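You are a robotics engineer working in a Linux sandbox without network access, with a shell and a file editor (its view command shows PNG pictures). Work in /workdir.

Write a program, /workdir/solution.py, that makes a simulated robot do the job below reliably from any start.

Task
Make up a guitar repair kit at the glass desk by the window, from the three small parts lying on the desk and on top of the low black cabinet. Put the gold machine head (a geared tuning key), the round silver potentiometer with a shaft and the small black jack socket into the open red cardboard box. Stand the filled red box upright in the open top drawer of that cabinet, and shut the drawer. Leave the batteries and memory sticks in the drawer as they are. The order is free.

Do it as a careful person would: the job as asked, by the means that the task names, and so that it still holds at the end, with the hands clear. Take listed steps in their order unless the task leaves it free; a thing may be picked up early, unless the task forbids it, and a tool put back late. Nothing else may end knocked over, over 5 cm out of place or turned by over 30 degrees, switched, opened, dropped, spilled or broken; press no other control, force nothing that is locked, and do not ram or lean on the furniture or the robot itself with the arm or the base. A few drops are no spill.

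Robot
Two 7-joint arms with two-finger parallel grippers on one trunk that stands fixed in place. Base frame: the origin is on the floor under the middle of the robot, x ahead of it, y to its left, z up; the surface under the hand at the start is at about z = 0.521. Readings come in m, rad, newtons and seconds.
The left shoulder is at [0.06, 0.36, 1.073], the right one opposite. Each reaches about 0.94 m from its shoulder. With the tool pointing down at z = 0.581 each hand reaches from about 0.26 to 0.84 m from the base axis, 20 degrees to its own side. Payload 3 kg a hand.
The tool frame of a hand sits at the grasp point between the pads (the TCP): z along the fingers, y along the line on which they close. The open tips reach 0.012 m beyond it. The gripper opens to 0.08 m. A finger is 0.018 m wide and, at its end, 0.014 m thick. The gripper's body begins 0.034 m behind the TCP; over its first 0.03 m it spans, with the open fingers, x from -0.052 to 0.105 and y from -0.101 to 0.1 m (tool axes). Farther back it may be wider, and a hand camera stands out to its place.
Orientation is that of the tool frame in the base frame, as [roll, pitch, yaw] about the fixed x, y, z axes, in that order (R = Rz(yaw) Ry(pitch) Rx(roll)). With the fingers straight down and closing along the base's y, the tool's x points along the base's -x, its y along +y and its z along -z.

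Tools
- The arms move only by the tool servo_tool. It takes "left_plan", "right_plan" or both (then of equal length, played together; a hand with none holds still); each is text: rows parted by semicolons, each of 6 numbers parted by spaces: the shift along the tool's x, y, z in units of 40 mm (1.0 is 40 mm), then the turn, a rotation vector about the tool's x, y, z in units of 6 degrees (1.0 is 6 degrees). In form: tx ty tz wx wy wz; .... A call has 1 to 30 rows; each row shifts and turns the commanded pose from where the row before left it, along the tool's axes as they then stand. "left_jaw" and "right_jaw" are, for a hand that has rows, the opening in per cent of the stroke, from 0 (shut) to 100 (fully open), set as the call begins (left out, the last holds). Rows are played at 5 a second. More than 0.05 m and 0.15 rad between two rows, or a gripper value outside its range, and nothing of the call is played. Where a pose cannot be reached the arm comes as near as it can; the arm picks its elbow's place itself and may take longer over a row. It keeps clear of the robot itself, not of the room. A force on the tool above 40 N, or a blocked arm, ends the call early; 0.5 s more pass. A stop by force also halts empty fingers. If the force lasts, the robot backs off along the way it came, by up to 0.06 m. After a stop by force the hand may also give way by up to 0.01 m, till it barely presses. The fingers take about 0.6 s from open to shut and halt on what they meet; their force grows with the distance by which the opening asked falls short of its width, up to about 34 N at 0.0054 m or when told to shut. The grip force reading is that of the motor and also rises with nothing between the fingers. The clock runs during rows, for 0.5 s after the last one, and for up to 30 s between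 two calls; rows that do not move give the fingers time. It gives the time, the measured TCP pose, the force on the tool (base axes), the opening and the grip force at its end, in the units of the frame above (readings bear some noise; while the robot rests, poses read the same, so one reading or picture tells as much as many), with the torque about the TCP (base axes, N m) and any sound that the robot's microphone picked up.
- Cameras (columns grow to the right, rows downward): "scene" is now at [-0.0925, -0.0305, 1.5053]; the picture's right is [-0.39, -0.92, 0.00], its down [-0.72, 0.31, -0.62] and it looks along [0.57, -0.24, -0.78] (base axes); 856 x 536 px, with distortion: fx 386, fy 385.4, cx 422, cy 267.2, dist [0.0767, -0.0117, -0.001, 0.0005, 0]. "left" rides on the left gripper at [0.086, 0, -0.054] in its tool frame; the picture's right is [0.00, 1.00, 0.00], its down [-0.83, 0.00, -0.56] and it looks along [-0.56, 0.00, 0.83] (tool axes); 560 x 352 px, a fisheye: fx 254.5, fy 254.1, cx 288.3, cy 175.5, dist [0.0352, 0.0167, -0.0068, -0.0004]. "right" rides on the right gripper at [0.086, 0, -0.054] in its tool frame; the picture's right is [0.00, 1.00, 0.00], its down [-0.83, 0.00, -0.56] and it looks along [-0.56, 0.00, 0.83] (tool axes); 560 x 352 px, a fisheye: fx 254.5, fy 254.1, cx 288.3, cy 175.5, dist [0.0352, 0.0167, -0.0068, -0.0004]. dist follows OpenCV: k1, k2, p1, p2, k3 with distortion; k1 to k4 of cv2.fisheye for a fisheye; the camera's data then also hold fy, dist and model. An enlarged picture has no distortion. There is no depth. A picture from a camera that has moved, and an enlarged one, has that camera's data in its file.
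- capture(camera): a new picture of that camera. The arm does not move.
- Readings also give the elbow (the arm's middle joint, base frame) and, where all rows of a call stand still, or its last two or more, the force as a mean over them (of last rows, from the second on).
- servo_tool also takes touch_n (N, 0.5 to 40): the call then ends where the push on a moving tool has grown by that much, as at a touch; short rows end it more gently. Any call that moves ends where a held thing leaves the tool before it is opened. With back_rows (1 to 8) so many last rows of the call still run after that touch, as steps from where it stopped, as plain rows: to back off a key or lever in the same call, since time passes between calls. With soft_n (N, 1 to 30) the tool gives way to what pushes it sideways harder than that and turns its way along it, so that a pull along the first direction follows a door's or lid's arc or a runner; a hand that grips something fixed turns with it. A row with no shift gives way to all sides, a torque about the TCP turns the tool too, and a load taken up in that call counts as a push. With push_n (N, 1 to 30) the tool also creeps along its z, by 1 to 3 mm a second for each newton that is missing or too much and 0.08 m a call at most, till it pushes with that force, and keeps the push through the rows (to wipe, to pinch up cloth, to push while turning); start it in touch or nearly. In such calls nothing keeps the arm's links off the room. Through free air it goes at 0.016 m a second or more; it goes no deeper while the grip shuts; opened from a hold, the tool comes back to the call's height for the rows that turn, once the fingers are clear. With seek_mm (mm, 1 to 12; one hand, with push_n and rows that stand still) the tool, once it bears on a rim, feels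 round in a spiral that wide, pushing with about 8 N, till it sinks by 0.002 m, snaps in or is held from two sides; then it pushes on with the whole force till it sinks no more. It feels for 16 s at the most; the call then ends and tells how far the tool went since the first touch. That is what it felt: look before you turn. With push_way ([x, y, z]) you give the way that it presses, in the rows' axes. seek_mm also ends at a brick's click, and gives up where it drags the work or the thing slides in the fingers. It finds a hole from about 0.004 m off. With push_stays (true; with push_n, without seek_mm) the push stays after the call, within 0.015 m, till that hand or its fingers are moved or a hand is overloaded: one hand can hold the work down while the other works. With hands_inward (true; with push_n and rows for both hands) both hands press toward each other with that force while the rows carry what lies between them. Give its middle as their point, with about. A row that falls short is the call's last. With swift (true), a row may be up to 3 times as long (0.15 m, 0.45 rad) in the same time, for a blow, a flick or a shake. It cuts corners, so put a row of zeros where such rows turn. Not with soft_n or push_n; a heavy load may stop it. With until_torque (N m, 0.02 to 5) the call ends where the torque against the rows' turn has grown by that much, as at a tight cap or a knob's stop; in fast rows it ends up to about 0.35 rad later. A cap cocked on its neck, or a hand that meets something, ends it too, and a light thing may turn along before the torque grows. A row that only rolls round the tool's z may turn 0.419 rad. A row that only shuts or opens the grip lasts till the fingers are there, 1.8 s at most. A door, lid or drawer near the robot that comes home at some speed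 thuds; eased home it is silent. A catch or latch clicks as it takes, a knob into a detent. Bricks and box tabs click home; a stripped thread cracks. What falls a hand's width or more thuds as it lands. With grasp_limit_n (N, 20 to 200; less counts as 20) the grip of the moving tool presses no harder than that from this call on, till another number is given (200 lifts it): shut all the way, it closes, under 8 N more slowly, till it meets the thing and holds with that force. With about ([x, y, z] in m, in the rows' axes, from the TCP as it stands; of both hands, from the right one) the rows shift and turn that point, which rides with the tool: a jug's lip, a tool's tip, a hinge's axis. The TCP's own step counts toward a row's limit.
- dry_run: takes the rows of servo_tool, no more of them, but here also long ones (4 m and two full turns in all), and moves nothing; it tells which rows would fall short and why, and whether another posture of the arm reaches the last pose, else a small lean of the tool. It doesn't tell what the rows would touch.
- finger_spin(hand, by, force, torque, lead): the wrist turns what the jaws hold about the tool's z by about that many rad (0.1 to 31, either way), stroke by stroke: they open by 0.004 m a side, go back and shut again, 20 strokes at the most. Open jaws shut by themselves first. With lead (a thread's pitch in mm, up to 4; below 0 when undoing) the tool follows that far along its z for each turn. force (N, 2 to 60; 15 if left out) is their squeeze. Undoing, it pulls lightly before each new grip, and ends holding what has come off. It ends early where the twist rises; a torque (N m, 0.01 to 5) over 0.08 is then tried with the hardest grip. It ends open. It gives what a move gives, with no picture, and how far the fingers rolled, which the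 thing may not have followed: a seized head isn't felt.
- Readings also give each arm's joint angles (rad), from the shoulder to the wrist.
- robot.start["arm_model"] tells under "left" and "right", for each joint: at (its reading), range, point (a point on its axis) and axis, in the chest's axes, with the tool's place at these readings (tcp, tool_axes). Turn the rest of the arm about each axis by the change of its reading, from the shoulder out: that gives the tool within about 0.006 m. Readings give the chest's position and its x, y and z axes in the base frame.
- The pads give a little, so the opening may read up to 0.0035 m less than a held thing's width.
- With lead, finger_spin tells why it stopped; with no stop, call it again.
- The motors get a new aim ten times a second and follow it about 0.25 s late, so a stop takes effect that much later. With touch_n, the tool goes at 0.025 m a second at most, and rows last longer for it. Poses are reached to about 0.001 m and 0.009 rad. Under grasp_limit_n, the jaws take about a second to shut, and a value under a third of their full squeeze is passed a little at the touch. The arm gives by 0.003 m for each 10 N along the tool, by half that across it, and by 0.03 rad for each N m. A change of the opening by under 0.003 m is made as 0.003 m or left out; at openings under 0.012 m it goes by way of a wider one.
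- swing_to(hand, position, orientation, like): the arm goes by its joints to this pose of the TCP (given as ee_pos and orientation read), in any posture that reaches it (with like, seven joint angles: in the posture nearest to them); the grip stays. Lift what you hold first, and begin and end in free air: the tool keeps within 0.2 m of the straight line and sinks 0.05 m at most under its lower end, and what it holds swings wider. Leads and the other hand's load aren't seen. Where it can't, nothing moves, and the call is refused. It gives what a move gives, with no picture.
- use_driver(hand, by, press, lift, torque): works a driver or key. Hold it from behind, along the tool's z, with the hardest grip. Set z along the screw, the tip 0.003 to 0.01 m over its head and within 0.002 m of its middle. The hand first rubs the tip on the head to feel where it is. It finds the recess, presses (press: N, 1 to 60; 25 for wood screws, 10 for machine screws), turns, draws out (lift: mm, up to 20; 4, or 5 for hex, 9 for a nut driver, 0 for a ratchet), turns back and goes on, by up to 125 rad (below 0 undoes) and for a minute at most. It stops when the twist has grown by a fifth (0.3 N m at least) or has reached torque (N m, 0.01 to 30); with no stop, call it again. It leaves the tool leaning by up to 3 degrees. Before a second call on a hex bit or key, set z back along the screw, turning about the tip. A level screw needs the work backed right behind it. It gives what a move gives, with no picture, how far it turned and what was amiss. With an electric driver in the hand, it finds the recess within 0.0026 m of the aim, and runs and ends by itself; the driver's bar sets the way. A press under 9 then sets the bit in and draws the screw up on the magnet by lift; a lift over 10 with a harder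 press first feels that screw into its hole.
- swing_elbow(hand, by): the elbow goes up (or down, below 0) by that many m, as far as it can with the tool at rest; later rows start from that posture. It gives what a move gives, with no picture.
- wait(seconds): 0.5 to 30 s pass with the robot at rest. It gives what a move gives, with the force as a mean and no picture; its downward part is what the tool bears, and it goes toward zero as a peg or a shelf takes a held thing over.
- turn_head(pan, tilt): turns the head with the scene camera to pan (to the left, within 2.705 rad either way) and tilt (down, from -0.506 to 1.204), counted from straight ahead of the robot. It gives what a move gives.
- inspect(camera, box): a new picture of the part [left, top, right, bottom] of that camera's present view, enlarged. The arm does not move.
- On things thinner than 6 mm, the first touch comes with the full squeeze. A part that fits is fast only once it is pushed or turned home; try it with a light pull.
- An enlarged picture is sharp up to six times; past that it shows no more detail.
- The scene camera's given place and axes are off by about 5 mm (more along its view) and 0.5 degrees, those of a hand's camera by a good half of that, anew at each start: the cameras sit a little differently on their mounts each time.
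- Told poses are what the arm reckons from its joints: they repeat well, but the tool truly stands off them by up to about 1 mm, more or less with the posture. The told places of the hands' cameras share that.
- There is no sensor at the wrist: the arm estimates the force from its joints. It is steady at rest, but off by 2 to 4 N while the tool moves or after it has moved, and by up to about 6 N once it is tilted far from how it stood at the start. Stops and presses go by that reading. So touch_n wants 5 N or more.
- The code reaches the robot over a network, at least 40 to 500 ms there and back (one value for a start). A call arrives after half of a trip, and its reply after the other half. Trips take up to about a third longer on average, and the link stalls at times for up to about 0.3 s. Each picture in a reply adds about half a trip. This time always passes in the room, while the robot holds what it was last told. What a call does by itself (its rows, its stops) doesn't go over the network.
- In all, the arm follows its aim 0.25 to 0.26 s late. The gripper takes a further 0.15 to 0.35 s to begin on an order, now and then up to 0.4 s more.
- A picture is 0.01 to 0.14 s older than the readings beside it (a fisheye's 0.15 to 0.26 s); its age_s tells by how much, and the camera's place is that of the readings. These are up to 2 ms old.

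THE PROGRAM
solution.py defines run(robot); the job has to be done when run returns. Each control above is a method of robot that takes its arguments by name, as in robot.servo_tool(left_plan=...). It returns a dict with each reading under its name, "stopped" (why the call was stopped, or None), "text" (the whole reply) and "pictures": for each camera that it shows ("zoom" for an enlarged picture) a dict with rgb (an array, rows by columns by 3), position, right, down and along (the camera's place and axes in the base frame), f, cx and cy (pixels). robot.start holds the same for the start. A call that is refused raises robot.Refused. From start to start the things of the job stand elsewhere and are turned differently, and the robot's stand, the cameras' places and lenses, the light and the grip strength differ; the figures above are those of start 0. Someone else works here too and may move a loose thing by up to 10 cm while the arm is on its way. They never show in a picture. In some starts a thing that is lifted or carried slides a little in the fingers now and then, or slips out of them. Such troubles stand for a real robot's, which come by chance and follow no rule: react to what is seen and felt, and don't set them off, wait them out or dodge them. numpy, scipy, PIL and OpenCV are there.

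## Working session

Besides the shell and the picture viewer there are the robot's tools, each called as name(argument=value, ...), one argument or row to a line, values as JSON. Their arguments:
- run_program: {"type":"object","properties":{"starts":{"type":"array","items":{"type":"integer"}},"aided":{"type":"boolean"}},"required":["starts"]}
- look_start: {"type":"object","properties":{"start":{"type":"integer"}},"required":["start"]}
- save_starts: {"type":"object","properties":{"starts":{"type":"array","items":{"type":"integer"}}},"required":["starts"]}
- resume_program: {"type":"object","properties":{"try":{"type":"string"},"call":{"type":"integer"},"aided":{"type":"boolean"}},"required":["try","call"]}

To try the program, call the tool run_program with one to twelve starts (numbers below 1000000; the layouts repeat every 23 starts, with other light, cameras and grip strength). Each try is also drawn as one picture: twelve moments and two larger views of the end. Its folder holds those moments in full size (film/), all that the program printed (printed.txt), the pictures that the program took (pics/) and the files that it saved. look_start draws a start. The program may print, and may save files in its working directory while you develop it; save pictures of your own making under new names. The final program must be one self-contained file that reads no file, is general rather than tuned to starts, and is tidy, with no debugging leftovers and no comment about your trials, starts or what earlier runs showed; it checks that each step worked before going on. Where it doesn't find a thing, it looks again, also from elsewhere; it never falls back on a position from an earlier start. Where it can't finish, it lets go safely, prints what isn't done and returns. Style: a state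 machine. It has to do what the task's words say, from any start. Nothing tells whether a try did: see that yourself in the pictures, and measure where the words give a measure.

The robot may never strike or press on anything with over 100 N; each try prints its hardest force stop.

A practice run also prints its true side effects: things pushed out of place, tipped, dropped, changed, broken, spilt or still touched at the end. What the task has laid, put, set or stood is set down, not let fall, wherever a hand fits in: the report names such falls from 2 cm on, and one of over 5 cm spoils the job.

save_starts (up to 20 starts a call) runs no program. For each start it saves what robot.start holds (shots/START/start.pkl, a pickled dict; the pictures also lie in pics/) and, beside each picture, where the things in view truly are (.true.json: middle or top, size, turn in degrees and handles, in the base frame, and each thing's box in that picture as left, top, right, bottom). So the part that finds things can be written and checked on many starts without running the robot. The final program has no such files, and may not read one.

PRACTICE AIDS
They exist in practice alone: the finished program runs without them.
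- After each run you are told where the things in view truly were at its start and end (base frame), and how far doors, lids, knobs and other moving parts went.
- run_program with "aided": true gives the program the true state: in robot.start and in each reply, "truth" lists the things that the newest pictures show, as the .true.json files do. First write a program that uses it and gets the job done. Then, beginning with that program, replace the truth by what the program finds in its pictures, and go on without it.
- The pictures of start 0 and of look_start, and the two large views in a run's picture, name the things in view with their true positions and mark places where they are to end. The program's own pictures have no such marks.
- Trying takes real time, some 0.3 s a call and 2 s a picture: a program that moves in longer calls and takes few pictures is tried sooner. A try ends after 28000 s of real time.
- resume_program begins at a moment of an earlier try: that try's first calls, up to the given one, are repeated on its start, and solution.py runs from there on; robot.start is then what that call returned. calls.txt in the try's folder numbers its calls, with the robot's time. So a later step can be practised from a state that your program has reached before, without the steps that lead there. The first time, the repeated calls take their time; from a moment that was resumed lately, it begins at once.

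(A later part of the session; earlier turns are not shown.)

View /workdir/pics/m.png

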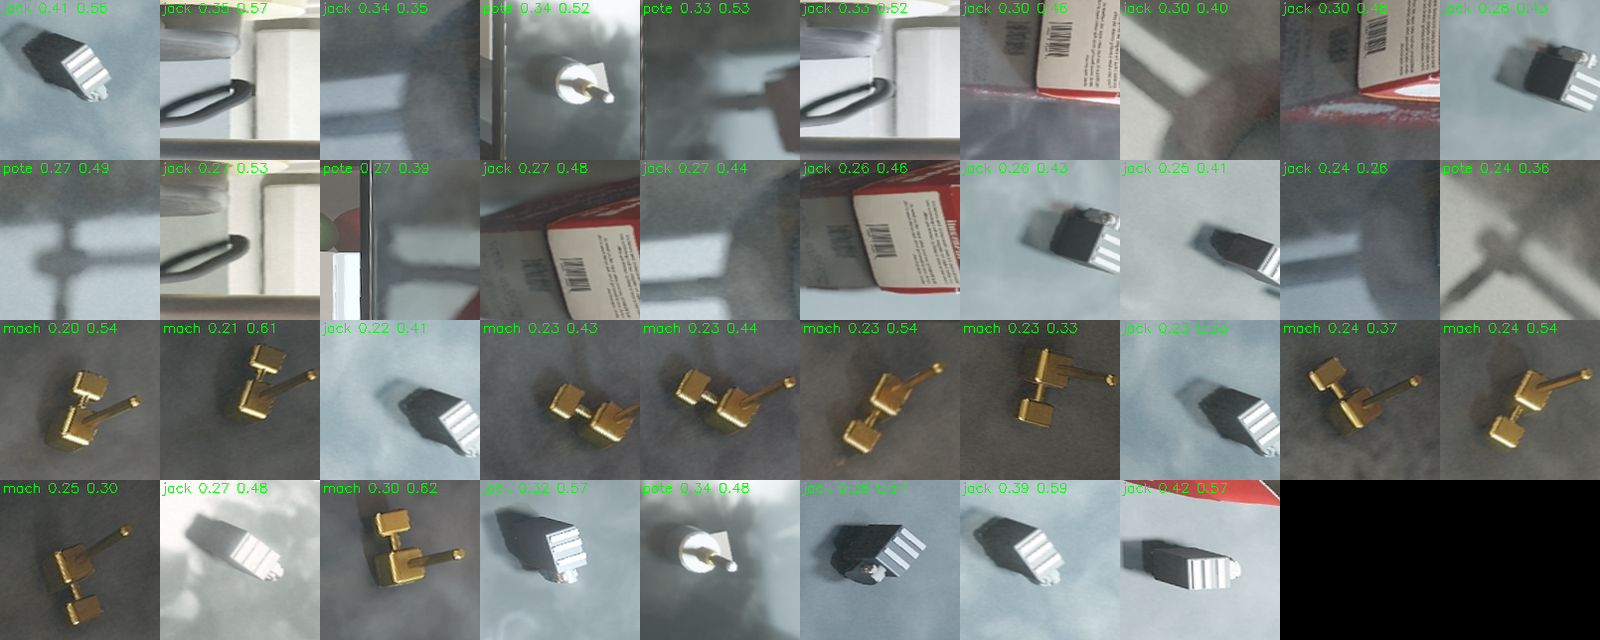

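```bash
cd /workdir/dev; ls; wc -l src/*; cat build.py; cat src/00_head.py src/10_geometry.py src/20_pictures.py
```

```text
base.py
build.py
cand0.pkl
cand1.pkl
collect.py
devtools.py
exp1.py
exp2.py
exp3.py
helper.py
lib.py
o0.txt
o1.txt
room0.py
rows.pkl
shapes0.py
src
t1.py
t10.py
t11.py
t12.py
t13.py
t14.py
t15.py
t16.py
t17.py
t18.py
t19.py
t2.py
t20.py
t21.py
t22.py
t3.py
t4.py
t5.py
t6.py
t7.py
t8.py
t9.py
   18 src/00_head.py
  111 src/10_geometry.py
  147 src/20_pictures.py
  183 src/30_things.py
  187 src/40_arm.py
  110 src/50_room.py
  122 src/60_robot.py
  161 src/70_plans.py
  459 src/80_job.py
 1498 total
import glob,sys
src=''.join(open(f).read().rstrip('\n')+'\n'+('\n' if f.endswith('00_head.py') else '\n\n') for f in sorted(glob.glob('/workdir/dev/src/*.py'))).rstrip('\n')+'\n'
for f in sys.argv[1:]: src+='\n\n'+open('/workdir/dev/'+f).read()
open('/workdir/solution.py','w').write(src); print(len(src.split('\n')),'lines')
"""Make up a guitar repair kit: three small parts into the red box, the box into the drawer, the drawer shut.

The furniture, the box and the parts are found by matching edge models of them to the pictures. Grips and
ways are planned with the arms' own model and kept clear of the room. A state machine runs the job, checks
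every step, and looks again whenever something has moved, slipped or was not found.
"""
import copy
import math
from dataclasses import dataclass, replace
from functools import cached_property

import cv2
import numpy as np
from scipy import ndimage
from scipy.sparse.csgraph import dijkstra
from scipy.spatial import ConvexHull
from scipy.spatial.transform import Rotation

# ---------------------------------------------------------------- geometry

UP = np.array([0.0, 0.0, 1.0])


def unit(v):
    v = np.asarray(v, float)
    return v / np.maximum(np.linalg.norm(v, axis=-1, keepdims=True), 1e-12)


def turn(axis, angle):
    """Rotation matrices about an axis, for one angle or many."""
    return Rotation.from_rotvec(unit(axis) * np.asarray(angle, float)[..., None]).as_matrix()


def pose(R=np.eye(3), p=(0, 0, 0)):
    """Homogeneous transforms, one or many."""
    R, p = np.asarray(R, float), np.asarray(p, float)
    T = np.zeros(np.broadcast_shapes(R.shape[:-2], p.shape[:-1]) + (4, 4))
    T[..., :3, :3], T[..., :3, 3], T[..., 3, 3] = R, p, 1
    return T


def level(heading, p):
    return pose(turn(UP, heading), p)


def apply(T, points):
    """Points moved by one transform, or by each of many."""
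    moved = np.asarray(points, float) @ np.swapaxes(T[..., :3, :3], -1, -2)
    return moved + (T[:3, 3] if T.ndim == 2 else T[..., None, :3, 3])


def shifted(T, by):
    return pose(T[..., :3, :3], T[..., :3, 3] + by)


def heading_of(v):
    return math.atan2(v[1], v[0])


def grid(*axes):
    """Every combination of the given values, one to a row."""
    return np.stack(np.meshgrid(*axes, indexing="ij"), -1).reshape(-1, len(axes)).astype(float)


def tool_axes(heading, tilt=0.0):
    """Fingers down and the camera looking toward `heading`; `tilt` leans the fingers that way."""
    return turn(UP, heading) @ turn([0, -1, 0], tilt) @ np.diag([-1.0, 1.0, -1.0])


def between(A, B, step, angle=0.12):
    """Poses along the straight way from A (left out) to B."""
    spin = Rotation.from_matrix(A[:3, :3].T @ B[:3, :3]).as_rotvec()
    shift = B[:3, 3] - A[:3, 3]
    n = math.ceil(max(np.linalg.norm(shift) / step, np.linalg.norm(spin) / angle, 1))
    s = np.arange(1, n + 1)[:, None] / n
    return pose(A[:3, :3] @ Rotation.from_rotvec(s * spin).as_matrix(), A[:3, 3] + s * shift)


def gap(A, B):
    return float(np.linalg.norm(A[:3, 3] - B[:3, 3]))


def swivel(A, B):
    """The angle between two orientations, for one pair or many."""
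    return np.arccos(np.clip((np.sum(A[..., :3, :3] * B[..., :3, :3], (-1, -2)) - 1) / 2, -1, 1))


def slab(x0, x1, y0, y1, z0, z1, frame=np.eye(4), radius=0.0):
    """An obstacle: a box in `frame`, grown all round by `radius`."""
    low, high = np.array([x0, y0, z0]), np.array([x1, y1, z1])
    return frame @ pose(p=(low + high) / 2), (high - low) / 2, radius


def capsule(a, b, radius, frame=np.eye(4)):
    a, b = apply(frame, [a, b])
    length = np.linalg.norm(b - a)
    R = Rotation.align_vectors([b - a], [UP])[0].as_matrix() if length > 1e-6 else np.eye(3)
    return slab(0, 0, 0, 0, 0, length, pose(R, a), radius)


def grown(obstacles, by):
    return [(frame, half, radius + by) for frame, half, radius in obstacles]


def clearance(balls, obstacles):
    """Least distance from each set of balls (x, y, z, radius) to the obstacles."""
    least = np.full(balls.shape[:-2], np.inf)
    for frame, half, radius in obstacles:
        out = np.abs((balls[..., :3] - frame[:3, 3]) @ frame[:3, :3]) - half
        depth = np.minimum(np.maximum(np.maximum(out[..., 0], out[..., 1]), out[..., 2]), 0)
        out = np.maximum(out, 0)
        distance = np.sqrt(np.einsum("...i,...i", out, out)) + depth - radius - balls[..., 3]
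        least = np.minimum(least, distance.min(-1))
    return least


def in_sight(eyes, spots, obstacles):
    """Whether the lines from the spots up to the eyes pass all obstacles."""
    ways = np.atleast_2d(eyes - spots)
    steps = np.minimum(np.linspace(0.02, 0.6, 60), 0.8 * np.linalg.norm(ways, axis=1, keepdims=True))
    points = np.atleast_2d(spots)[:, None] + unit(ways)[:, None] * steps[..., None]
    return clearance(np.insert(points, 3, 0, axis=2), obstacles) > 0.003


def carried(T, balls):
    centres = apply(T, balls[:, :3])
    return np.concatenate([centres, np.broadcast_to(balls[:, 3:], centres.shape[:-1] + (1,))], -1)


# ---------------------------------------------------------------- pictures

def sample(image, uv):
    """Image values at pixel positions; zero outside."""
    flat = np.clip(uv, -9, 9999).astype(np.float32).reshape(-1, uv.shape[-2], 2)
    return cv2.remap(image, flat, None, cv2.INTER_LINEAR).reshape(uv.shape[:-1] + image.shape[2:])


def smooth(image, sigma):
    return cv2.GaussianBlur(image, (0, 0), sigma) if sigma > 0.3 else image


def redness(rgb):
    r, g, b = np.moveaxis(rgb, -1, 0)
    return np.clip(((r - np.maximum(g, b)) / (r + 15) - 0.25) / 0.15, 0, 1) * (g - b < 0.3 * (r - b))


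def goldness(rgb):
    r, g, b = np.moveaxis(rgb, -1, 0)
    return np.clip(((g - b) / (r + 15) - 0.14) / 0.12, 0, 1) * (r > g)


class Image:
    """Edge measurements on anything that has `rgb`, `valid`, `eye` and `project`."""

    @cached_property
    def tensor(self):
        """Doubled edge direction (two layers) and edge power of each pixel."""
        soft = smooth(255 * (np.float32(self.rgb) / 255) ** 0.7, 1.0)
        gx, gy = cv2.Sobel(soft, -1, 1, 0, scale=0.125), cv2.Sobel(soft, -1, 0, 1, scale=0.125)
        xx, yy, xy = (gx * gx).mean(2), (gy * gy).mean(2), (gx * gy).mean(2)
        return np.dstack([xx - yy, 2 * xy, xx + yy]) * self.valid[..., None]

    @cached_property
    def grain(self):
        return float(np.median(self.tensor[..., 2][self.valid])) if self.valid.any() else 1.0

    @cached_property
    def edges(self):
        """Edge directions, of unit strength on every clear edge whatever its contrast."""
        peak = cv2.dilate(np.ascontiguousarray(self.tensor[..., 2]), np.ones((5, 5), np.uint8))
        return self.tensor[..., :2] / (peak + 0.5 + 4 * self.grain)[..., None]

    @cached_property
    def sharp(self):
        """The tensor, near 1 on strong and crisp edges and near 0 on faint or soft ones."""
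        return self.tensor / (self.tensor[..., 2:] + 6 + 12 * self.grain)

    def strokes(self, points, along):
        """Pixels of edge points, and the doubled directions that `edges` should show there."""
        uv = self.project(points)
        d = unit(self.project(points + 1e-4 * along) - uv)
        return uv, np.stack([d[..., 1] ** 2 - d[..., 0] ** 2, -2 * d[..., 0] * d[..., 1]], -1)

    def support(self, poses, points, along, blur):
        """How well the picture shows each edge point, for each of many poses."""
        uv, wanted = self.strokes(apply(poses, points), along @ np.swapaxes(poses[..., :3, :3], -1, -2))
        return (sample(smooth(self.edges, blur), uv) * wanted).sum(-1)


class View(Image):
    """A picture with its camera's model."""

    def __init__(self, picture):
        self.rgb = picture["rgb"]
        self.eye = np.array(picture["position"], float)
        self.axes = np.array([picture[k] for k in ("right", "down", "along")], float)
        self.focal = np.array([picture["f"], picture.get("fy", picture["f"])], float)
        self.middle = np.array([picture["cx"], picture["cy"]], float)
        self.model, self.dist = picture.get("model"), picture.get("dist")
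        self.size = np.array(self.rgb.shape[1::-1])
        self.valid = np.ones(self.rgb.shape[:2], bool)

    def project(self, points):
        p, k = (np.asarray(points, float) - self.eye) @ self.axes.T, self.dist
        if self.model == "fisheye":
            r = np.maximum(np.hypot(p[..., :1], p[..., 1:2]), 1e-9)
            t = np.minimum(np.arctan2(r, p[..., 2:]), 1.6)
            xy = p[..., :2] / r * t * np.polyval([k[3], k[2], k[1], k[0], 1], t * t)
        else:
            xy = p[..., :2] / np.maximum(p[..., 2:], 1e-3)
            if self.model:
                s = np.minimum((xy * xy).sum(-1, keepdims=True), 3.0)
                skew = np.array([k[3], k[2]])
                xy = xy * (np.polyval([k[4], k[1], k[0], 1], s) + 2 * (xy @ skew)[..., None]) + s * skew
        return xy * self.focal + self.middle

    def moved(self, T):
        """The same camera after a rigid motion."""
        view = copy.copy(self)
        view.eye, view.axes = apply(T, self.eye), self.axes @ T[:3, :3].T
        return view

    def shows(self, points, border=3):
        uv = self.project(points)
        return ((uv > border) & (uv < self.size - 1 - border)).all(-1)

    def mask(self, balls):
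        """Mark what lies behind these balls as not seen."""
        free = np.uint8(self.valid)
        for *centre, radius in balls:
            ray = centre - self.eye
            if np.linalg.norm(ray) > 1.2 * radius and ray @ self.axes[2] > 0:
                ring = turn(ray, np.arange(12) * np.pi / 6) @ unit(np.cross(ray, self.axes[0] + 0.01))
                outline = np.clip(self.project(centre + ring * radius), -9999, 9999)
                cv2.fillConvexPoly(free, cv2.convexHull(np.int32(outline)), 0)
        self.valid = free > 0
        return self


class Plan(Image):
    """A square of a picture, redrawn as it falls on the level plane through `centre`."""

    def __init__(self, view, centre, radius, cell):
        self.eye, self.centre, self.cell = view.eye, np.array(centre, float), cell
        self.half = n = round(radius / cell)
        self.points = self.centre + cell * np.dstack(np.meshgrid(np.arange(-n, n + 1), np.arange(-n, n + 1), [0]))
        uv = view.project(self.points)
        self.valid = cv2.erode(sample(np.float32(view.valid), uv), np.ones((7, 7), np.uint8)) > 0.99
        pixels = np.minimum(*(np.linalg.norm(step, axis=2) for step in np.gradient(uv, axis=(0, 1))))[self.valid]
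        self.rgb = sample(smooth(np.float32(view.rgb), min(0.4 * np.median(pixels), 6) if pixels.size else 0), uv)

    def project(self, points):
        ray = points - self.eye
        hit = self.eye[:2] + ray[..., :2] * (self.centre[2] - self.eye[2]) / np.minimum(ray[..., 2:], -1e-3)
        return (hit - self.centre[:2]) / self.cell + self.half

    def peaks(self, score, apart, least):
        """Places of the local maxima of a map, the strongest first."""
        top = (score == ndimage.maximum_filter(score, round(apart / self.cell))) & (score > least)
        return self.points[top][np.argsort(-score[top])]

    def clutter(self):
        """How much more sharp detail of all directions lies on a small part's area than round it."""
        near = smooth(self.sharp, 0.008 / self.cell)
        return near[..., 2] - np.hypot(near[..., 0], near[..., 1]) - 0.7 * smooth(self.sharp[..., 2], 0.025 / self.cell)


def nudged(T, moves):
    """T shifted along x and y and turned about the vertical, by each row of `moves`."""
    return level(moves[:, 2], T[:3, 3] + moves * [1, 1, 0]) @ pose(T[:3, :3])


def moves_within(*spans, steps=7):
    return grid(*(np.linspace(-s, s, steps) for s in spans))
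```

```bash
cd /workdir/dev; cat src/30_things.py src/40_arm.py
```

```text
# ---------------------------------------------------------------- the things of the job

def block(x0, x1, y0, y1, z0, z1):
    """Corners of a block, given in mm."""
    return grid([x0, x1], [y0, y1], [z0, z1]) / 1000


def rod(a, b, radius):
    """Corners of a round rod from a to b, given in mm."""
    a, b = np.array(a, float), np.array(b, float)
    ring = turn(b - a, np.arange(16) * np.pi / 8) @ [radius, 0, 0]
    return np.r_[a + ring, b + ring] / 1000


class Shape:
    """A rigid thing made of convex solids, as it looks and as it lies."""

    def __init__(self, name, solids, lines=(), paint=None, spacing=0.001):
        self.name, self.paint, self.spacing = name, paint, spacing
        self.corners = np.vstack(solids)
        self.radius = float(np.linalg.norm(np.ptp(self.corners, axis=0))) / 2
        hulls = [ConvexHull(corners) for corners in solids]
        self.planes = [np.unique(hull.equations.round(6), axis=0) for hull in hulls]
        cones = np.vstack([np.concatenate([hull.points[hull.simplices], np.tile(hull.points.mean(0), (hull.nsimplex, 1, 1))], 1)
                           for hull in hulls])
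        self.middle = np.average(cones.mean(1), 0, np.abs(np.linalg.det(cones[:, :3] - cones[:, 3:])))
        edges = [(np.array(a) / 1000, np.array(b) / 1000, UP, UP, True) for a, b in lines]
        skin = []
        for hull in hulls:
            for i, (triangle, normal) in enumerate(zip(hull.points[hull.simplices], hull.equations[:, :3])):
                n = math.ceil(np.linalg.norm(np.ptp(triangle, axis=0)) / spacing)
                mix = np.array([[a, b, n - a - b] for a in range(n + 1) for b in range(n + 1 - a)]) / n
                skin.append(np.c_[mix @ triangle, np.tile(normal, (len(mix), 1))])
                for k, j in enumerate(hull.neighbors[i]):
                    other = hull.equations[j, :3]
                    if i < j and normal @ other < 0.995:
                        edges.append((*np.delete(triangle, k, 0), normal, other, normal @ other < 0.6))
        rows = []
        for a, b, left, right, sharp in edges:
            n = max(1, round(np.linalg.norm(b - a) / spacing))
            rows += [np.r_[a + (b - a) * (i + 0.5) / n, unit(b - a), left, right, sharp] for i in range(n)]
        rows, skin = self.outside(np.array(rows)), self.outside(np.vstack(skin))
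        self.points, self.along, self.left, self.right, sharp = np.split(rows, [3, 6, 9, 12], axis=1)
        self.sharp = sharp[:, 0] > 0
        cells = np.c_[skin[:, :3] / (2 * spacing), skin[:, 3:] * 3].round()
        self.skin, self.normals = np.split(skin[np.unique(cells, axis=0, return_index=True)[1]], 2, axis=1)
        self.rests = self.resting_poses()

    def outside(self, rows):
        for planes in self.planes:
            rows = rows[(rows[:, :3] @ planes[:, :3].T + planes[:, 3]).max(1) > -3e-4]
        return rows

    def resting_poses(self):
        """The ways in which it can lie on a level surface, standing upright first."""
        planes = np.unique(ConvexHull(self.corners).equations.round(6), axis=0)
        heights = -(planes[:, :3] @ self.middle + planes[:, 3])
        downs = [-UP]
        for down, height in sorted(zip(planes[:, :3], heights), key=lambda face: face[1]):
            foot = self.middle + height * down
            if (planes[:, :3] @ foot + planes[:, 3]).max() < 2e-4 and max(down @ d for d in downs) < 0.9:
                downs.append(down)
        rests = [Rotation.align_vectors([-UP], [down])[0].as_matrix() for down in downs]
        return [pose(R, [*-(R @ self.middle)[:2], -(self.corners @ R[2]).min()]) for R in rests]

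    def crossing(self, starts, ways):
        """Where lines first enter and last leave it, in lengths of their directions."""
        first, last = np.inf, -np.inf
        for planes in self.planes:
            rate = ways @ planes[:, :3].T + 1e-12
            cross = -(starts @ planes[:, :3].T + planes[:, 3] + 3e-4) / rate
            enter, leave = np.where(rate < 0, cross, -np.inf).max(-1), np.where(rate > 0, cross, np.inf).min(-1)
            first = np.minimum(first, np.where(enter < leave, enter, np.inf))
            last = np.maximum(last, np.where(enter < leave, leave, -np.inf))
        return first, last

    def outline(self, T, eye):
        """Points and directions, in its own frame, of the edges that show at pose T."""
        eye = (eye - T[:3, 3]) @ T[:3, :3]
        sight = eye - self.points
        left, right = (sight * self.left).sum(1) > 0, (sight * self.right).sum(1) > 0
        seen = np.flatnonzero((left != right) | (left & self.sharp))
        seen = seen[self.crossing(self.points[seen], sight[seen])[1] <= 0]
        return self.points[seen], self.along[seen]

    def likeness(self, image, T):
        """How well an image shows it at pose T: by crisp edges, by its colour and by calm surroundings."""
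        points, along = self.outline(T, image.eye)
        valid = np.float32(image.valid)
        seen = sample(valid, image.project(apply(T, points))).mean()
        crisp = (image.support(T, points, along, 0.8) - image.support(T, points, along, 7)).mean() / max(seen, 0.6)
        eye = (image.eye - T[:3, 3]) @ T[:3, :3]
        uv = image.project(apply(T, self.skin[(unit(eye - self.skin) * self.normals).sum(1) > 0.15]))
        colours = sample(np.float32(image.rgb), uv)[sample(valid, uv) > 0.5]
        if len(colours) < 10:
            return 0.0
        figure = cv2.fillConvexPoly(np.ones(valid.shape, np.uint8), cv2.convexHull(np.int32(uv)), 0)
        away, detail = cv2.distanceTransform(figure, cv2.DIST_L2, 3), image.sharp[..., 2]
        busy = detail[(away > 7) & (away < 33)].mean() / max(detail[away < 3].mean(), 0.01)
        return float(max(crisp, 0) * self.paint(colours) * np.clip(1.2 - busy, 0.3, 1))

    def polish(self, image, T, span):
        """The best level shift and turn of pose T."""
        for scale, blur in ((1, 2.0), (0.5, 1.2), (0.2, 0.8)):
            poses = nudged(T, scale * moves_within(span, span, span / self.radius * 1.3))
            T = poses[image.support(poses, *self.outline(T, image.eye), blur).mean(1).argmax()]
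        return T

    def match(self, view, spot, span, rests):
        """The likeliest pose within `span` of a spot on a surface, with its score."""
        top = self.corners[:, 2].max()
        centre = spot + UP * (top if self is BOX else 0.01)
        slope = np.linalg.norm((view.eye - centre)[:2]) / max(view.eye[2] - centre[2], 0.03)
        radius = span + self.radius * (1.2 + min(slope, 2.5))
        rough = Plan(view, centre, radius, 0.8 * self.spacing)
        edges, n = smooth(rough.edges, 1.5), round(span / rough.cell)
        shifts = np.lib.stride_tricks.sliding_window_view(np.pad(edges, ((n, n), (n, n), (0, 0))),
                                                          (2 * n + 1, 2 * n + 1), (0, 1))[..., ::2, ::2]
        guesses = []
        for rest in rests:
            for T in level(np.arange(0, np.pi if self is BOX and rest is self.rests[0] else 2 * np.pi, 0.13), spot) @ rest:
                points, along = self.outline(T, view.eye)
                uv, wanted = rough.strokes(apply(T, points), along @ T[:3, :3].T)
                u, v = np.clip(uv.round().astype(int), 0, 2 * rough.half).T
                scores = np.tensordot(np.float32(wanted), shifts[v, u], 2) / len(u)
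                row, column = np.unravel_index(scores.argmax(), scores.shape)
                guesses.append((scores[row, column], shifted(T, rough.cell * np.array([2 * column - n, 2 * row - n, 0]))))
        fine = Plan(view, centre, radius, 0.45 * self.spacing)
        guesses.sort(key=lambda guess: -guess[0])
        poses = [self.polish(fine, T, 3 * self.spacing) for _, T in guesses[:4 + len(rests)]]
        return max(((self.likeness(fine, T), T) for T in poses), key=lambda found: found[0])


def is_red(colours):
    return min(1.0, 0.4 + 3 * redness(colours).mean())


def is_gold(colours):
    return min(1.4, 0.3 + 2.5 * goldness(colours).mean())


def is_plain(colours):
    return min(1.0, 1.4 - goldness(colours).mean() - redness(colours).mean())


BOX_HEIGHT = 0.078
BOX = Shape("red box", [np.r_[block(-69.5, 69.5, -32, 32, 0, 46), block(-63.5, 63.5, -27, 27, 77, 78)]],
            paint=is_red, spacing=0.003)
MACHINE_HEAD = Shape("machine head", [block(-8.6, 8.6, 3, 21, 0, 11), rod([0, 11.8, 5], [0, 11.8, 35.3], 2.9),
                                      rod([0, -12, 6], [0, 6, 6], 1.5), block(-8.3, 8.3, -20.5, -8.5, 4, 8.5)],
                     paint=is_gold)
POTENTIOMETER = Shape("potentiometer", [rod([0, 2.5, 0], [0, 2.5, 11.3], 11.6), block(-9.1, 9.1, -14.7, -4, 8.2, 10.5),
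                                        rod([0, 2.5, 10], [0, 2.5, 18], 4.5), rod([0, 2.5, 11], [0, 2.5, 29.7], 3)],
                      paint=is_plain)
JACK_SOCKET = Shape("jack socket", [block(-9, 9, -7.8, 16, 0, 15.3), rod([0, -16.2, 7.5], [0, 0, 7.5], 6.3)],
                    [([-7.8, y + side, 16.1], [7.8, y + side, 16.1]) for y in (12.8, 6.6, -1.5) for side in (-1.6, 1.6)],
                    paint=is_plain)
PARTS = (JACK_SOCKET, POTENTIOMETER, MACHINE_HEAD)


class Thing:
    """What is known of the box or of a part."""

    def __init__(self, shape):
        self.shape, self.name = shape, shape.name
        self.pose = None
        self.spot = None
        self.rests = shape.rests[:1]
        self.guess = (0.0, None)
        self.empty_spots = []
        self.failed_grips = []
        self.packed = self.given_up = False

    def found_at(self, T):
        self.pose, self.guess = T, (0.0, None)
        self.spot = np.r_[apply(T, self.shape.middle)[:2], apply(T, self.shape.corners)[:, 2].min()]

    def may_have_fallen(self):
        self.pose = None
        self.rests = self.rests if self.shape is BOX else self.shape.rests

    def obstacle(self):
        return slab(*np.c_[self.shape.corners.min(0), self.shape.corners.max(0)].ravel(), self.pose)
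# ---------------------------------------------------------------- arms

JAW_STROKE = 0.08
WRIST_BACK, WRIST_SIDE = 0.207, 0.088
STRETCH = 0.718
FINGERTIP = 0.012
JOINT_EFFORT = np.array([1, 1, 0.8, 0.8, 0.4, 0.4, 0.25])
FINGER = np.r_[grid([-0.006, 0.006], [0.003, 0.011], [0.009], [0.003]),
               grid([-0.003, 0.003], [0.007], [0.002, -0.006], [0.007]),
               grid([-0.005, 0.005], [0.014], [-0.015], [0.006]),
               grid([-0.006, 0.006], [0.019], [-0.023, -0.031], [0.006])]
PALM = np.r_[grid([-0.012, 0.012], np.linspace(-0.093, 0.093, 17), [-0.043], [0.009]),
             grid([0], np.linspace(-0.08, 0.08, 7), [-0.068, -0.095], [0.029]),
             grid([-0.045], [-0.012, 0.012], [-0.056, -0.078], [0.013]),
             [[0.092, 0, -0.06, 0.022], [0.065, 0, -0.075, 0.012], [0.04, 0, -0.088, 0.012],
              [0, 0, -0.14, 0.052], [0, -0.085, -0.12, 0.022], [0, 0.085, -0.12, 0.022],
              [0.04, -0.04, -0.135, 0.036], [0.04, 0.04, -0.135, 0.036]]]
PLATFORM = [slab(-0.6, 0.17, -0.48, 0.48, 0, 0.75), capsule([-0.2, 0, 0.7], [-0.17, 0, 1.5], 0.12)]


def finger_balls(opening):
    """Balls (x, y, z, radius) that fill the fingers, in the tool frame."""
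    finger = FINGER + [0, opening / 2, 0, 0]
    return np.r_[finger, finger * [1, -1, 1, 1]]


def hand_balls(opening):
    return np.r_[finger_balls(opening), PALM]


class Arm:
    """Kinematics and bulk of one arm."""

    def __init__(self, name, start):
        model = start["arm_model"][name]
        chest = pose(np.array(start["chest axes"]).T, start["chest position"])
        self.name, self.side = name, 1 if name == "left" else -1
        self.zero = np.array(model["at"])
        self.low, self.high = (np.array(model["range"]) + [0.06, -0.06]).T
        self.pivots = apply(chest, model["point"])
        self.axes = unit(np.array(model["axis"]) @ chest[:3, :3].T)
        self.tool = chest @ pose(Rotation.from_matrix(np.array(model["tool_axes"]).T).as_matrix(), model["tcp"])
        self.shoulder = self.pivots[0]
        shoulder, _, upper, elbow, wrist, _, flange = self.pivots
        fore = self.axes[4] * np.sign(self.axes[4] @ (wrist - elbow))
        bulge = -self.side * self.axes[5]
        self.links = [
            (2, np.array([[*(shoulder + s * (upper - shoulder)), 0.075] for s in (0.5, 0.75, 1.0)]
                         + [[*(elbow + s * self.axes[3]), 0.07] for s in (-0.05, 0.05)])),
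            (4, np.array([[*(wrist - s * fore), 0.07] for s in (0.38, 0.31, 0.24)]
                         + [[*(wrist - s * fore + b * bulge), r] for s, b, r in
                            ((0.18, 0.04, 0.06), (0.12, 0.07, 0.05), (0.06, 0.08, 0.05), (0, 0.075, 0.06), (0, 0, 0.06))])),
            (5, np.array([[*(flange - s * self.tool[:3, 2]), 0.058] for s in (0.08, 0.14)]))]

    def motions(self, q):
        """The rigid motion of each link away from the model's posture."""
        T, out = np.eye(4), []
        for pivot, axis, angle in zip(self.pivots, self.axes, np.moveaxis(q - self.zero, -1, 0)):
            K = np.cross(np.eye(3), axis)
            R = np.eye(3) + np.sin(angle)[..., None, None] * K + (1 - np.cos(angle))[..., None, None] * (K @ K)
            T = T @ pose(R, pivot - R @ pivot)
            out.append(T)
        return out

    def forward(self, q):
        return self.motions(q)[-1] @ self.tool

    def balls(self, q, in_hand):
        motions = self.motions(q)
        return np.concatenate([carried(motions[i], balls) for i, balls in self.links]
                              + [carried(motions[-1] @ self.tool, in_hand)], -2)

    def seed(self, targets):
        """Elbow-up postures from which to solve for the targets."""
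        away = targets[:, :3, 3] - self.shoulder
        bearing = np.arctan2(away[:, 1], away[:, 0])
        q = np.tile([0.0, 0.4, 0.0, 1.7, 0.0, 0.8, 0.0], (len(targets), 1))
        q[:, 0] = -self.side * bearing
        roll = self.side * (np.arctan2(-targets[:, 0, 1], targets[:, 1, 1]) - bearing)
        middle = (self.low[6] + self.high[6]) / 2
        q[:, 6] = (roll - middle + np.pi) % (2 * np.pi) - np.pi + middle
        return np.clip(q, self.low, self.high)

    def solve(self, targets, q=None, rounds=60):
        """Joint angles for many tool poses, and whether each is reached."""
        tidy = 0.15 if q is None else 0.0
        q = self.seed(targets) if q is None else np.broadcast_to(q, (len(targets), 7)).copy()
        weight = np.array([1, 1, 1, 0.2, 0.2, 0.2])
        for i in range(rounds):
            motions = self.motions(q)
            T = motions[-1] @ self.tool
            spin = Rotation.from_matrix(targets[:, :3, :3] @ T[:, :3, :3].transpose(0, 2, 1)).as_rotvec()
            error = np.c_[targets[:, :3, 3] - T[:, :3, 3], spin] * weight
            miss = np.linalg.norm(error, axis=1)
            if miss.max() < 2e-4 and not tidy:
                break
            axes = np.stack([M[:, :3, :3] @ a for M, a in zip(motions, self.axes)], 1)
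            pivots = np.stack([apply(M, p[None])[:, 0] for M, p in zip(motions, self.pivots)], 1)
            J = (np.concatenate([np.cross(axes, T[:, None, :3, 3] - pivots), axes], 2) * weight).transpose(0, 2, 1)
            wish = -q * [0, 0, 1, 0, 0.3, 0, 0] * (tidy if i < rounds - 25 else 0)
            damping = (1e-5 + 0.05 * np.minimum(miss, 0.2))[:, None, None] * np.eye(6)
            for _ in range(2):
                rest = error[..., None] - J @ wish[..., None]
                step = wish + (J.transpose(0, 2, 1) @ np.linalg.solve(J @ J.transpose(0, 2, 1) + damping, rest))[..., 0]
                stuck = ((q <= self.low) & (step < 0)) | ((q >= self.high) & (step > 0))
                if not stuck.any():
                    break
                J, wish = J * ~stuck[:, None], wish * ~stuck
            step *= np.minimum(1, 0.4 / (np.abs(step).max(1, keepdims=True) + 1e-9))
            q = np.clip(q + step, self.low, self.high)
        return q, miss < 8e-4

    def shortfall(self, targets):
        """How far each pose lies beyond the stretched arm (below 0: within)."""
        local = np.einsum("...ji,...j->...i", targets[..., :3, :3], self.shoulder - targets[..., :3, 3])
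        local[..., 2] += WRIST_BACK
        local[..., :2] -= WRIST_SIDE * unit(local[..., :2])
        return np.linalg.norm(local, axis=-1) - STRETCH

    def skeleton(self, q):
        """The whole arm as an obstacle to the other one."""
        motions = self.motions(q)
        spine = [apply(motions[i], self.pivots[i]) for i in (0, 3, 4, 6)] + [self.forward(q)[:3, 3]]
        return [capsule(a, b, radius) for a, b, radius in zip(spine, spine[1:], (0.09, 0.1, 0.11, 0.11))]

    def workable(self, ways, in_hand, obstacles):
        """For many short ways of the tool: the posture in which each starts, and its least clearance."""
        first, least = np.zeros((len(ways), 7)), np.full(len(ways), -1.0)
        near = np.flatnonzero((self.shortfall(ways) < 0).all(1))
        if len(near):
            q, least[near] = None, np.inf
            for i in range(ways.shape[1]):
                q, reached = self.solve(ways[near, i], q)
                least[near] = np.minimum(least[near], np.where(reached, clearance(self.balls(q, in_hand), obstacles), -1))
                first[near] = q if i == 0 else first[near]
        return first, least

    def track(self, poses, q):
        """The postures in which the arm follows the poses from posture q, or None if it can't."""
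        path = [q]
        for T in poses:
            (q,), (reached,) = self.solve(T[None], q, 25)
            if not reached or np.abs(q - path[-1]).max() > 0.6:
                return None
            path.append(q)

    def carriage(self, q, goal, in_hand, obstacles):
        """Tool poses that take a load from posture q to the goal, level, low and clear; or None."""
        start = self.forward(q)
        for pull, rise in grid([0, 0.07, 0.15], [0, 0.06]):
            top = max(start[2, 3], goal[2, 3]) + rise
            stops = [start] + [shifted(T, pull * unit((self.shoulder - T[:3, 3]) * [1, 1, 0]) + (top - T[2, 3]) * UP)
                               for T in (start, goal)] + [goal]
            poses = np.vstack([between(A, B, 0.02, 0.1) for A, B in zip(stops, stops[1:])])
            path = self.track(poses, q)
            if path is not None and clearance(self.balls(path[1:], in_hand), obstacles).min() > 0.002:
                return poses
        return None

    def route(self, start, goal, in_hand, obstacles):
        """Postures between which straight joint moves keep clear of the obstacles, or None."""
        ends = np.array([start, goal])
        margin = min(0.03, 0.8 * clearance(self.balls(ends, in_hand), obstacles).min() - 0.001)
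        ring = [pose(tool_axes(bearing), self.shoulder + [reach * math.cos(bearing), reach * math.sin(bearing), rise])
                for bearing in np.radians(np.arange(-110, 111, 22)) for reach, rise in ((0.36, 0.03), (0.5, -0.05), (0.6, -0.14))]
        nodes = [ends, self.solve(np.array(ring))[0]]
        nodes[1][:, 6] = ends[:, 6].mean()
        for q, T in zip(ends, self.forward(ends)):
            inward = unit((self.shoulder - T[:3, 3]) * [1, 1, 0])
            nodes.append(self.solve(shifted(T, grid([0, 0.08, 0.16], [0.01, 0.06, 0.14]) @ [inward, UP]), q)[0])
        nodes = np.vstack(nodes)
        usable = clearance(self.balls(nodes, in_hand), obstacles) >= margin
        cost = (np.linalg.norm((nodes[:, None] - nodes) * JOINT_EFFORT, axis=2) + 0.2) * np.outer(usable, usable)
        for _ in range(400):
            before, chain = dijkstra(cost, indices=1, return_predecessors=True)[1], [0]
            if before[0] < 0:
                return None
            while chain[-1] != 1:
                chain.append(before[chain[-1]])
            blocked = [(a, b) for a, b in zip(chain, chain[1:]) if clearance(self.balls(
                np.linspace(nodes[a], nodes[b], round(25 * cost[a, b])), in_hand), obstacles).min() < margin]
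            if not blocked:
                return nodes[chain]
            for a, b in blocked:
                cost[a, b] = cost[b, a] = 0
        return None
```

```bash
cd /workdir/dev; cat src/50_room.py src/60_robot.py
```

```text
# ---------------------------------------------------------------- the room

# Room frame: on the floor under the middle of the cabinet's front edge, x toward the window, y to the left.
DESK_Z, CABINET_Z, DRAWER_Z, FRONT_Z = 0.750, 0.690, 0.521, 0.666
DESK_TOP = (-0.133, 0.452, 0.224, 1.185)
CABINET_TOP = (0.0, 0.441, -0.179, 0.179)
ROOM_EDGES = np.array([[[x0, y0, z], [x1, y1, z]] for x0, y0, x1, y1, z in (
    (0, -0.179, 0, 0.179, CABINET_Z), (0, 0.179, 0.44, 0.179, CABINET_Z), (0, -0.179, 0.40, -0.179, CABINET_Z),
    (0.441, 0.04, 0.441, 0.179, CABINET_Z), (-0.133, 0.224, 0.35, 0.224, DESK_Z), (0.452, 0.5, 0.452, 1.1, DESK_Z),
    (-0.133, 0.224, -0.133, 0.66, DESK_Z), (-0.133, 0.66, -0.133, 1.1, DESK_Z),
    (-0.2, 0.156, -0.01, 0.156, 0.648), (-0.2, -0.156, -0.01, -0.156, 0.648))])
DRAWER_EDGES = np.array([[[x, -0.17, FRONT_Z], [x, 0.17, FRONT_Z]] for x in (0.002, 0.02)]
                        + [[[0.002, y, 0.5], [0.002, y, FRONT_Z]] for y in (-0.174, 0.174)]
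                        + [[[0.02, y, 0.648], [0.36, y, 0.648]] for y in (-0.156, 0.156)])
TILE = 0.18


def dotted(lines):
    """Points along straight lines, and the direction at each."""
    runs = [np.linspace(a, b, round(np.linalg.norm(b - a) / 0.008)) for a, b in lines]
    return np.vstack(runs), np.vstack([np.tile(unit(run[-1] - run[0]), (len(run), 1)) for run in runs])


class Room:
    """Where the furniture stands, and how far the drawer is open."""

    def __init__(self, views):
        self.frame, self.lead = self.register(views)
        self.refine(views, 0.02)
        self.opening = self.measure_drawer(views)

    @staticmethod
    def register(views):
        """The room frame whose level edges fit the views best, and by how much it beats all others."""
        cell, radius, fields = 0.005, 1.6, {}
        for z in set(ROOM_EDGES[:, 0, 2]):
            plans = [Plan(view, [0, 0, z], radius, cell) for view in views]
            fields[z] = smooth(np.float32(sum(plan.edges for plan in plans) * min(1, 3 / len(views))), 1.0)
        points, n = plans[0].points * [1, 1, 0], plans[0].half
        guesses = []
        for heading in np.radians(np.arange(-180, 180, 1.5)):
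            spin = cv2.getRotationMatrix2D((n, n), math.degrees(heading), 1)
            facing = np.float32([math.cos(2 * heading), math.sin(2 * heading)])
            turned = {z: cv2.warpAffine(field @ facing, spin, points.shape[:2]) for z, field in fields.items()}
            score = np.where(points[..., 0] > 0, 0, np.float32(-9))
            for a, b in ROOM_EDGES:
                size = np.maximum(1, np.abs(b - a)[:2] / cell).astype(int)
                line = cv2.blur(turned[a[2]], tuple(size)) * (1 if size[1] > size[0] else -1)
                score += np.roll(np.minimum(line, 0.6), -np.round((a + b)[1::-1] / 2 / cell).astype(int), (0, 1))
            best = np.unravel_index(score.argmax(), score.shape)
            guesses.append((score[best], level(heading, turn(UP, heading) @ points[best])))
        score, frame = max(guesses, key=lambda guess: guess[0])
        return frame, score - max(s for s, T in guesses if np.abs(T - frame).max() > 0.08)

    def refine(self, views, span):
        points, along = dotted(ROOM_EDGES)
        for scale, blur in ((1, 2.0), (0.4, 1.2), (0.15, 0.8)):
            poses = nudged(self.frame, scale * moves_within(span, span, 1.5 * span))
            self.frame = poses[sum(view.support(poses, points, along, blur).sum(1) for view in views).argmax()]

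    def measure_drawer(self, views):
        points, along = dotted(DRAWER_EDGES)
        openings = np.arange(0, 0.36, 0.002)[:, None]
        poses = self.frame @ pose(p=openings * [-1, 0, 0])
        support = sum(view.support(poses, points, along, 0.8) for view in views) - 0.04 * len(views)
        return float(openings[(support * (points[:, 0] - openings < 0.003)).sum(1).argmax(), 0])

    def local(self, points):
        return apply(np.linalg.inv(self.frame), points)

    def surfaces(self):
        """Bounds and height of every surface on which a thing may lie."""
        return [(DESK_TOP, DESK_Z), (CABINET_TOP, CABINET_Z), ((0.02 - self.opening, 0.0, -0.149, 0.149), DRAWER_Z)]

    def inset(self, points, height):
        """How far the points lie inside the bounds of the surface at about this height."""
        bounds = min(self.surfaces(), key=lambda surface: abs(surface[1] - height))[0]
        x, y = np.moveaxis(self.local(points)[..., :2], -1, 0)
        return np.min([x - bounds[0], bounds[1] - x, y - bounds[2], bounds[3] - y], 0)

    def under(self, point):
        """The spot below a point on the nearest surface."""
        return np.r_[point[:2], max((z for _, z in self.surfaces()), key=lambda z: self.inset(point, z))]

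    def tiles(self):
        """Spots whose surroundings cover the surfaces between them."""
        spots = [grid(*(low + (np.arange(n) + 0.5) * (high - low) / n for low, high in (bounds[:2], bounds[2:])
                        for n in [math.ceil((high - low) / (2 * TILE))]), [z]) for bounds, z in self.surfaces()]
        return apply(self.frame, np.vstack(spots))

    def fixtures(self):
        """What stands on and beside the surfaces: lamp, tape dispenser, vase, shelf, wall, screen."""
        F = self.frame
        return [slab(0.2, 0.3, 0.352, 0.452, 0.7, 0.775, F, 0.022), capsule([0.25, 0.402, 0.78], [0.25, 0.402, 1.13], 0.015, F),
                capsule([0.25, 0.09, 1.095], [0.25, 0.75, 1.16], 0.018, F), capsule([0.25, 0.78, 1.15], [0.25, 0.84, 1.15], 0.07, F),
                slab(0.25, 0.42, 0.27, 0.34, 0.7, 0.84, F), capsule([0.335, -0.03, 0.7], [0.335, -0.03, 1.0], 0.075, F),
                capsule([0.335, -0.03, 1.13], [0.335, -0.03, 1.3], 0.13, F),
                slab(0.028, 0.066, -0.277, -0.236, 0, 1.6, F), slab(0.028, 0.5, -1.2, -0.236, 0, 0.815, F),
                slab(0.028, 0.5, -1.2, -0.27, 0, 1.6, F), slab(0.46, 1.0, -2, 2, 0, 2.5, F), slab(-0.6, 0.5, 1.3, 2.0, 0, 1.5, F)]

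    def furniture(self):
        F = self.frame
        return [slab(*DESK_TOP, 0, DESK_Z, F), slab(*CABINET_TOP, 0, CABINET_Z, F), slab(-0.9, 0.46, 1.05, 2.0, 0, 0.77, F)]

    def drawer(self, opening=None):
        """Front, handle, walls and floor of the drawer."""
        F = self.frame @ pose(p=[-(self.opening if opening is None else opening), 0, 0])
        return [slab(0.002, 0.02, -0.174, 0.174, 0.498, FRONT_Z, F), slab(-0.025, 0.002, -0.05, 0.07, 0.615, 0.635, F),
                slab(0.02, 0.4, 0.149, 0.162, 0.5, 0.648, F), slab(0.02, 0.4, -0.162, -0.149, 0.5, 0.648, F),
                slab(0.02, 0.4, -0.15, 0.15, 0.5, DRAWER_Z, F), slab(0.28, 0.4, -0.15, 0.15, 0.5, DRAWER_Z + 0.025, F)]
# ---------------------------------------------------------------- the robot

class Setback(Exception):
    """A step did not work out; the job goes on from a fresh look."""


class Machine:
    """The robot with its latest readings, its cameras and its two hands."""

    def __init__(self, robot):
        self.robot, self.now = robot, robot.start
        self.hands = [Hand(self, name) for name in ("left", "right")]
        self.head = View(robot.start["pictures"]["scene"])

    def act(self, tool, **arguments):
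        """Make a call that gives readings; returns why it was stopped, if it was."""
        self.now = getattr(self.robot, tool)(**arguments)
        return self.now["stopped"]

    def unveiled(self, picture):
        """A view in which the robot's own arms are marked as hiding what is behind them."""
        shoulders = [[*hand.shoulder - drop * UP, 0.115] for hand in self.hands for drop in (0, 0.15)]
        return View(picture).mask(np.vstack([shoulders] + [hand.balls(hand.joints, hand.bulk()) for hand in self.hands]))

    def capture(self, camera):
        return self.unveiled(self.robot.capture(camera=camera)["pictures"][camera])

    def turn_head(self, pan, tilt):
        self.act("turn_head", pan=float(np.clip(pan, -2.7, 2.7)), tilt=float(np.clip(tilt, -0.5, 1.2)))
        self.head = self.capture("scene")
        return self.head

    def picture_of(self, centre, radius, hand=None):
        """The sharpest view of a ball in the room, from a hand or else from the head."""
        if hand:
            self.act("wait", seconds=0.5)
        elif unit(centre - self.head.eye) @ self.head.axes[2] < 0.92:
            x, y, z = centre - self.head.eye
            self.turn_head(math.atan2(y, x), math.atan2(-z, math.hypot(x, y)))
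        name, lens = (hand.name, hand.camera()) if hand else ("scene", self.head)
        uv = lens.project(centre + grid([-1, 0, 1], [-1, 0, 1], [-0.015, 0.045]) * [radius, radius, 1])
        low, high = np.clip([uv.min(0), uv.max(0)], 0, lens.size).round()
        if (high - low).min() < 12 or (high - low).max() > 0.6 * lens.size[0]:
            return self.capture(name)
        return self.unveiled(self.robot.inspect(camera=name, box=[int(v) for v in (*low, *high)])["pictures"]["zoom"])


class Hand(Arm):
    """One arm as it stands and moves."""

    def __init__(self, machine, name):
        super().__init__(name, machine.now)
        self.machine, self.load, self.way_out = machine, None, None
        self.lens = View(machine.now["pictures"][name]).moved(np.linalg.inv(self.pose))

    def reading(self, key):
        return np.array(self.machine.now[f"{self.name}_{key}"], float)

    @property
    def pose(self):
        return pose(Rotation.from_euler("xyz", self.reading("orientation")).as_matrix(), self.reading("ee_pos"))

    @property
    def joints(self):
        return self.reading("joint angles")

    @property
    def opening(self):
        return float(self.reading("grip_width"))

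    def camera(self):
        return self.lens.moved(self.pose)

    def bulk(self):
        """Balls that fill the gripper and what it holds."""
        return np.r_[hand_balls(self.opening), self.load.balls if self.load else np.zeros((0, 4))]

    def holds(self):
        return self.load is not None and self.opening > max(0.002, self.load.width - 0.015)

    def effort(self, q):
        return np.linalg.norm((q - self.joints) * JOINT_EFFORT, axis=-1)

    def play(self, rows, **options):
        plan = "; ".join(" ".join(f"{v:.5f}" for v in row) for row in rows)
        return self.machine.act("servo_tool", **{f"{self.name}_plan": plan}, **options)

    def follow(self, poses, **options):
        """Move the tool through the poses; returns why it stopped early, if it did."""
        chain = np.r_[self.pose[None], poses]
        steps = np.linalg.inv(chain[:-1]) @ chain[1:]
        rows = np.c_[steps[:, :3, 3] / 0.04, Rotation.from_matrix(steps[:, :3, :3]).as_rotvec(degrees=True) / 6]
        for batch in np.array_split(rows, math.ceil(len(rows) / 30)):
            stopped = self.play(batch, **options)
            if stopped:
                return stopped
        return None

    def move(self, target, step=0.02, **options):
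        return self.follow(between(self.pose, target, step), **options)

    def set_jaws(self, opening, **options):
        jaw = {f"{self.name}_jaw": float(np.clip(100 * opening / JAW_STROKE, 0, 100))}
        self.play(np.zeros((1, 6)), **jaw, **options)

    def travel(self, goal, obstacles):
        """Go through free air to a posture."""
        route = self.route(self.joints, goal, self.bulk(), obstacles)
        if route is None:
            raise Setback(f"the {self.name} arm has no clear way")
        for a, b in zip(route, route[1:]):
            for q in np.linspace(a, b, math.ceil(np.linalg.norm((b - a) * JOINT_EFFORT) / 0.5 + 1e-9) + 1)[1:]:
                T = self.forward(q)
                try:
                    stopped = self.machine.act("swing_to", hand=self.name, position=T[:3, 3].tolist(), like=q.tolist(),
                                               orientation=Rotation.from_matrix(T[:3, :3]).as_euler("xyz").tolist())
                except self.machine.robot.Refused:
                    stopped = self.move(T)
                if stopped or gap(self.pose, T) > 0.02:
                    raise Setback(f"the {self.name} arm was held up on its way")
```

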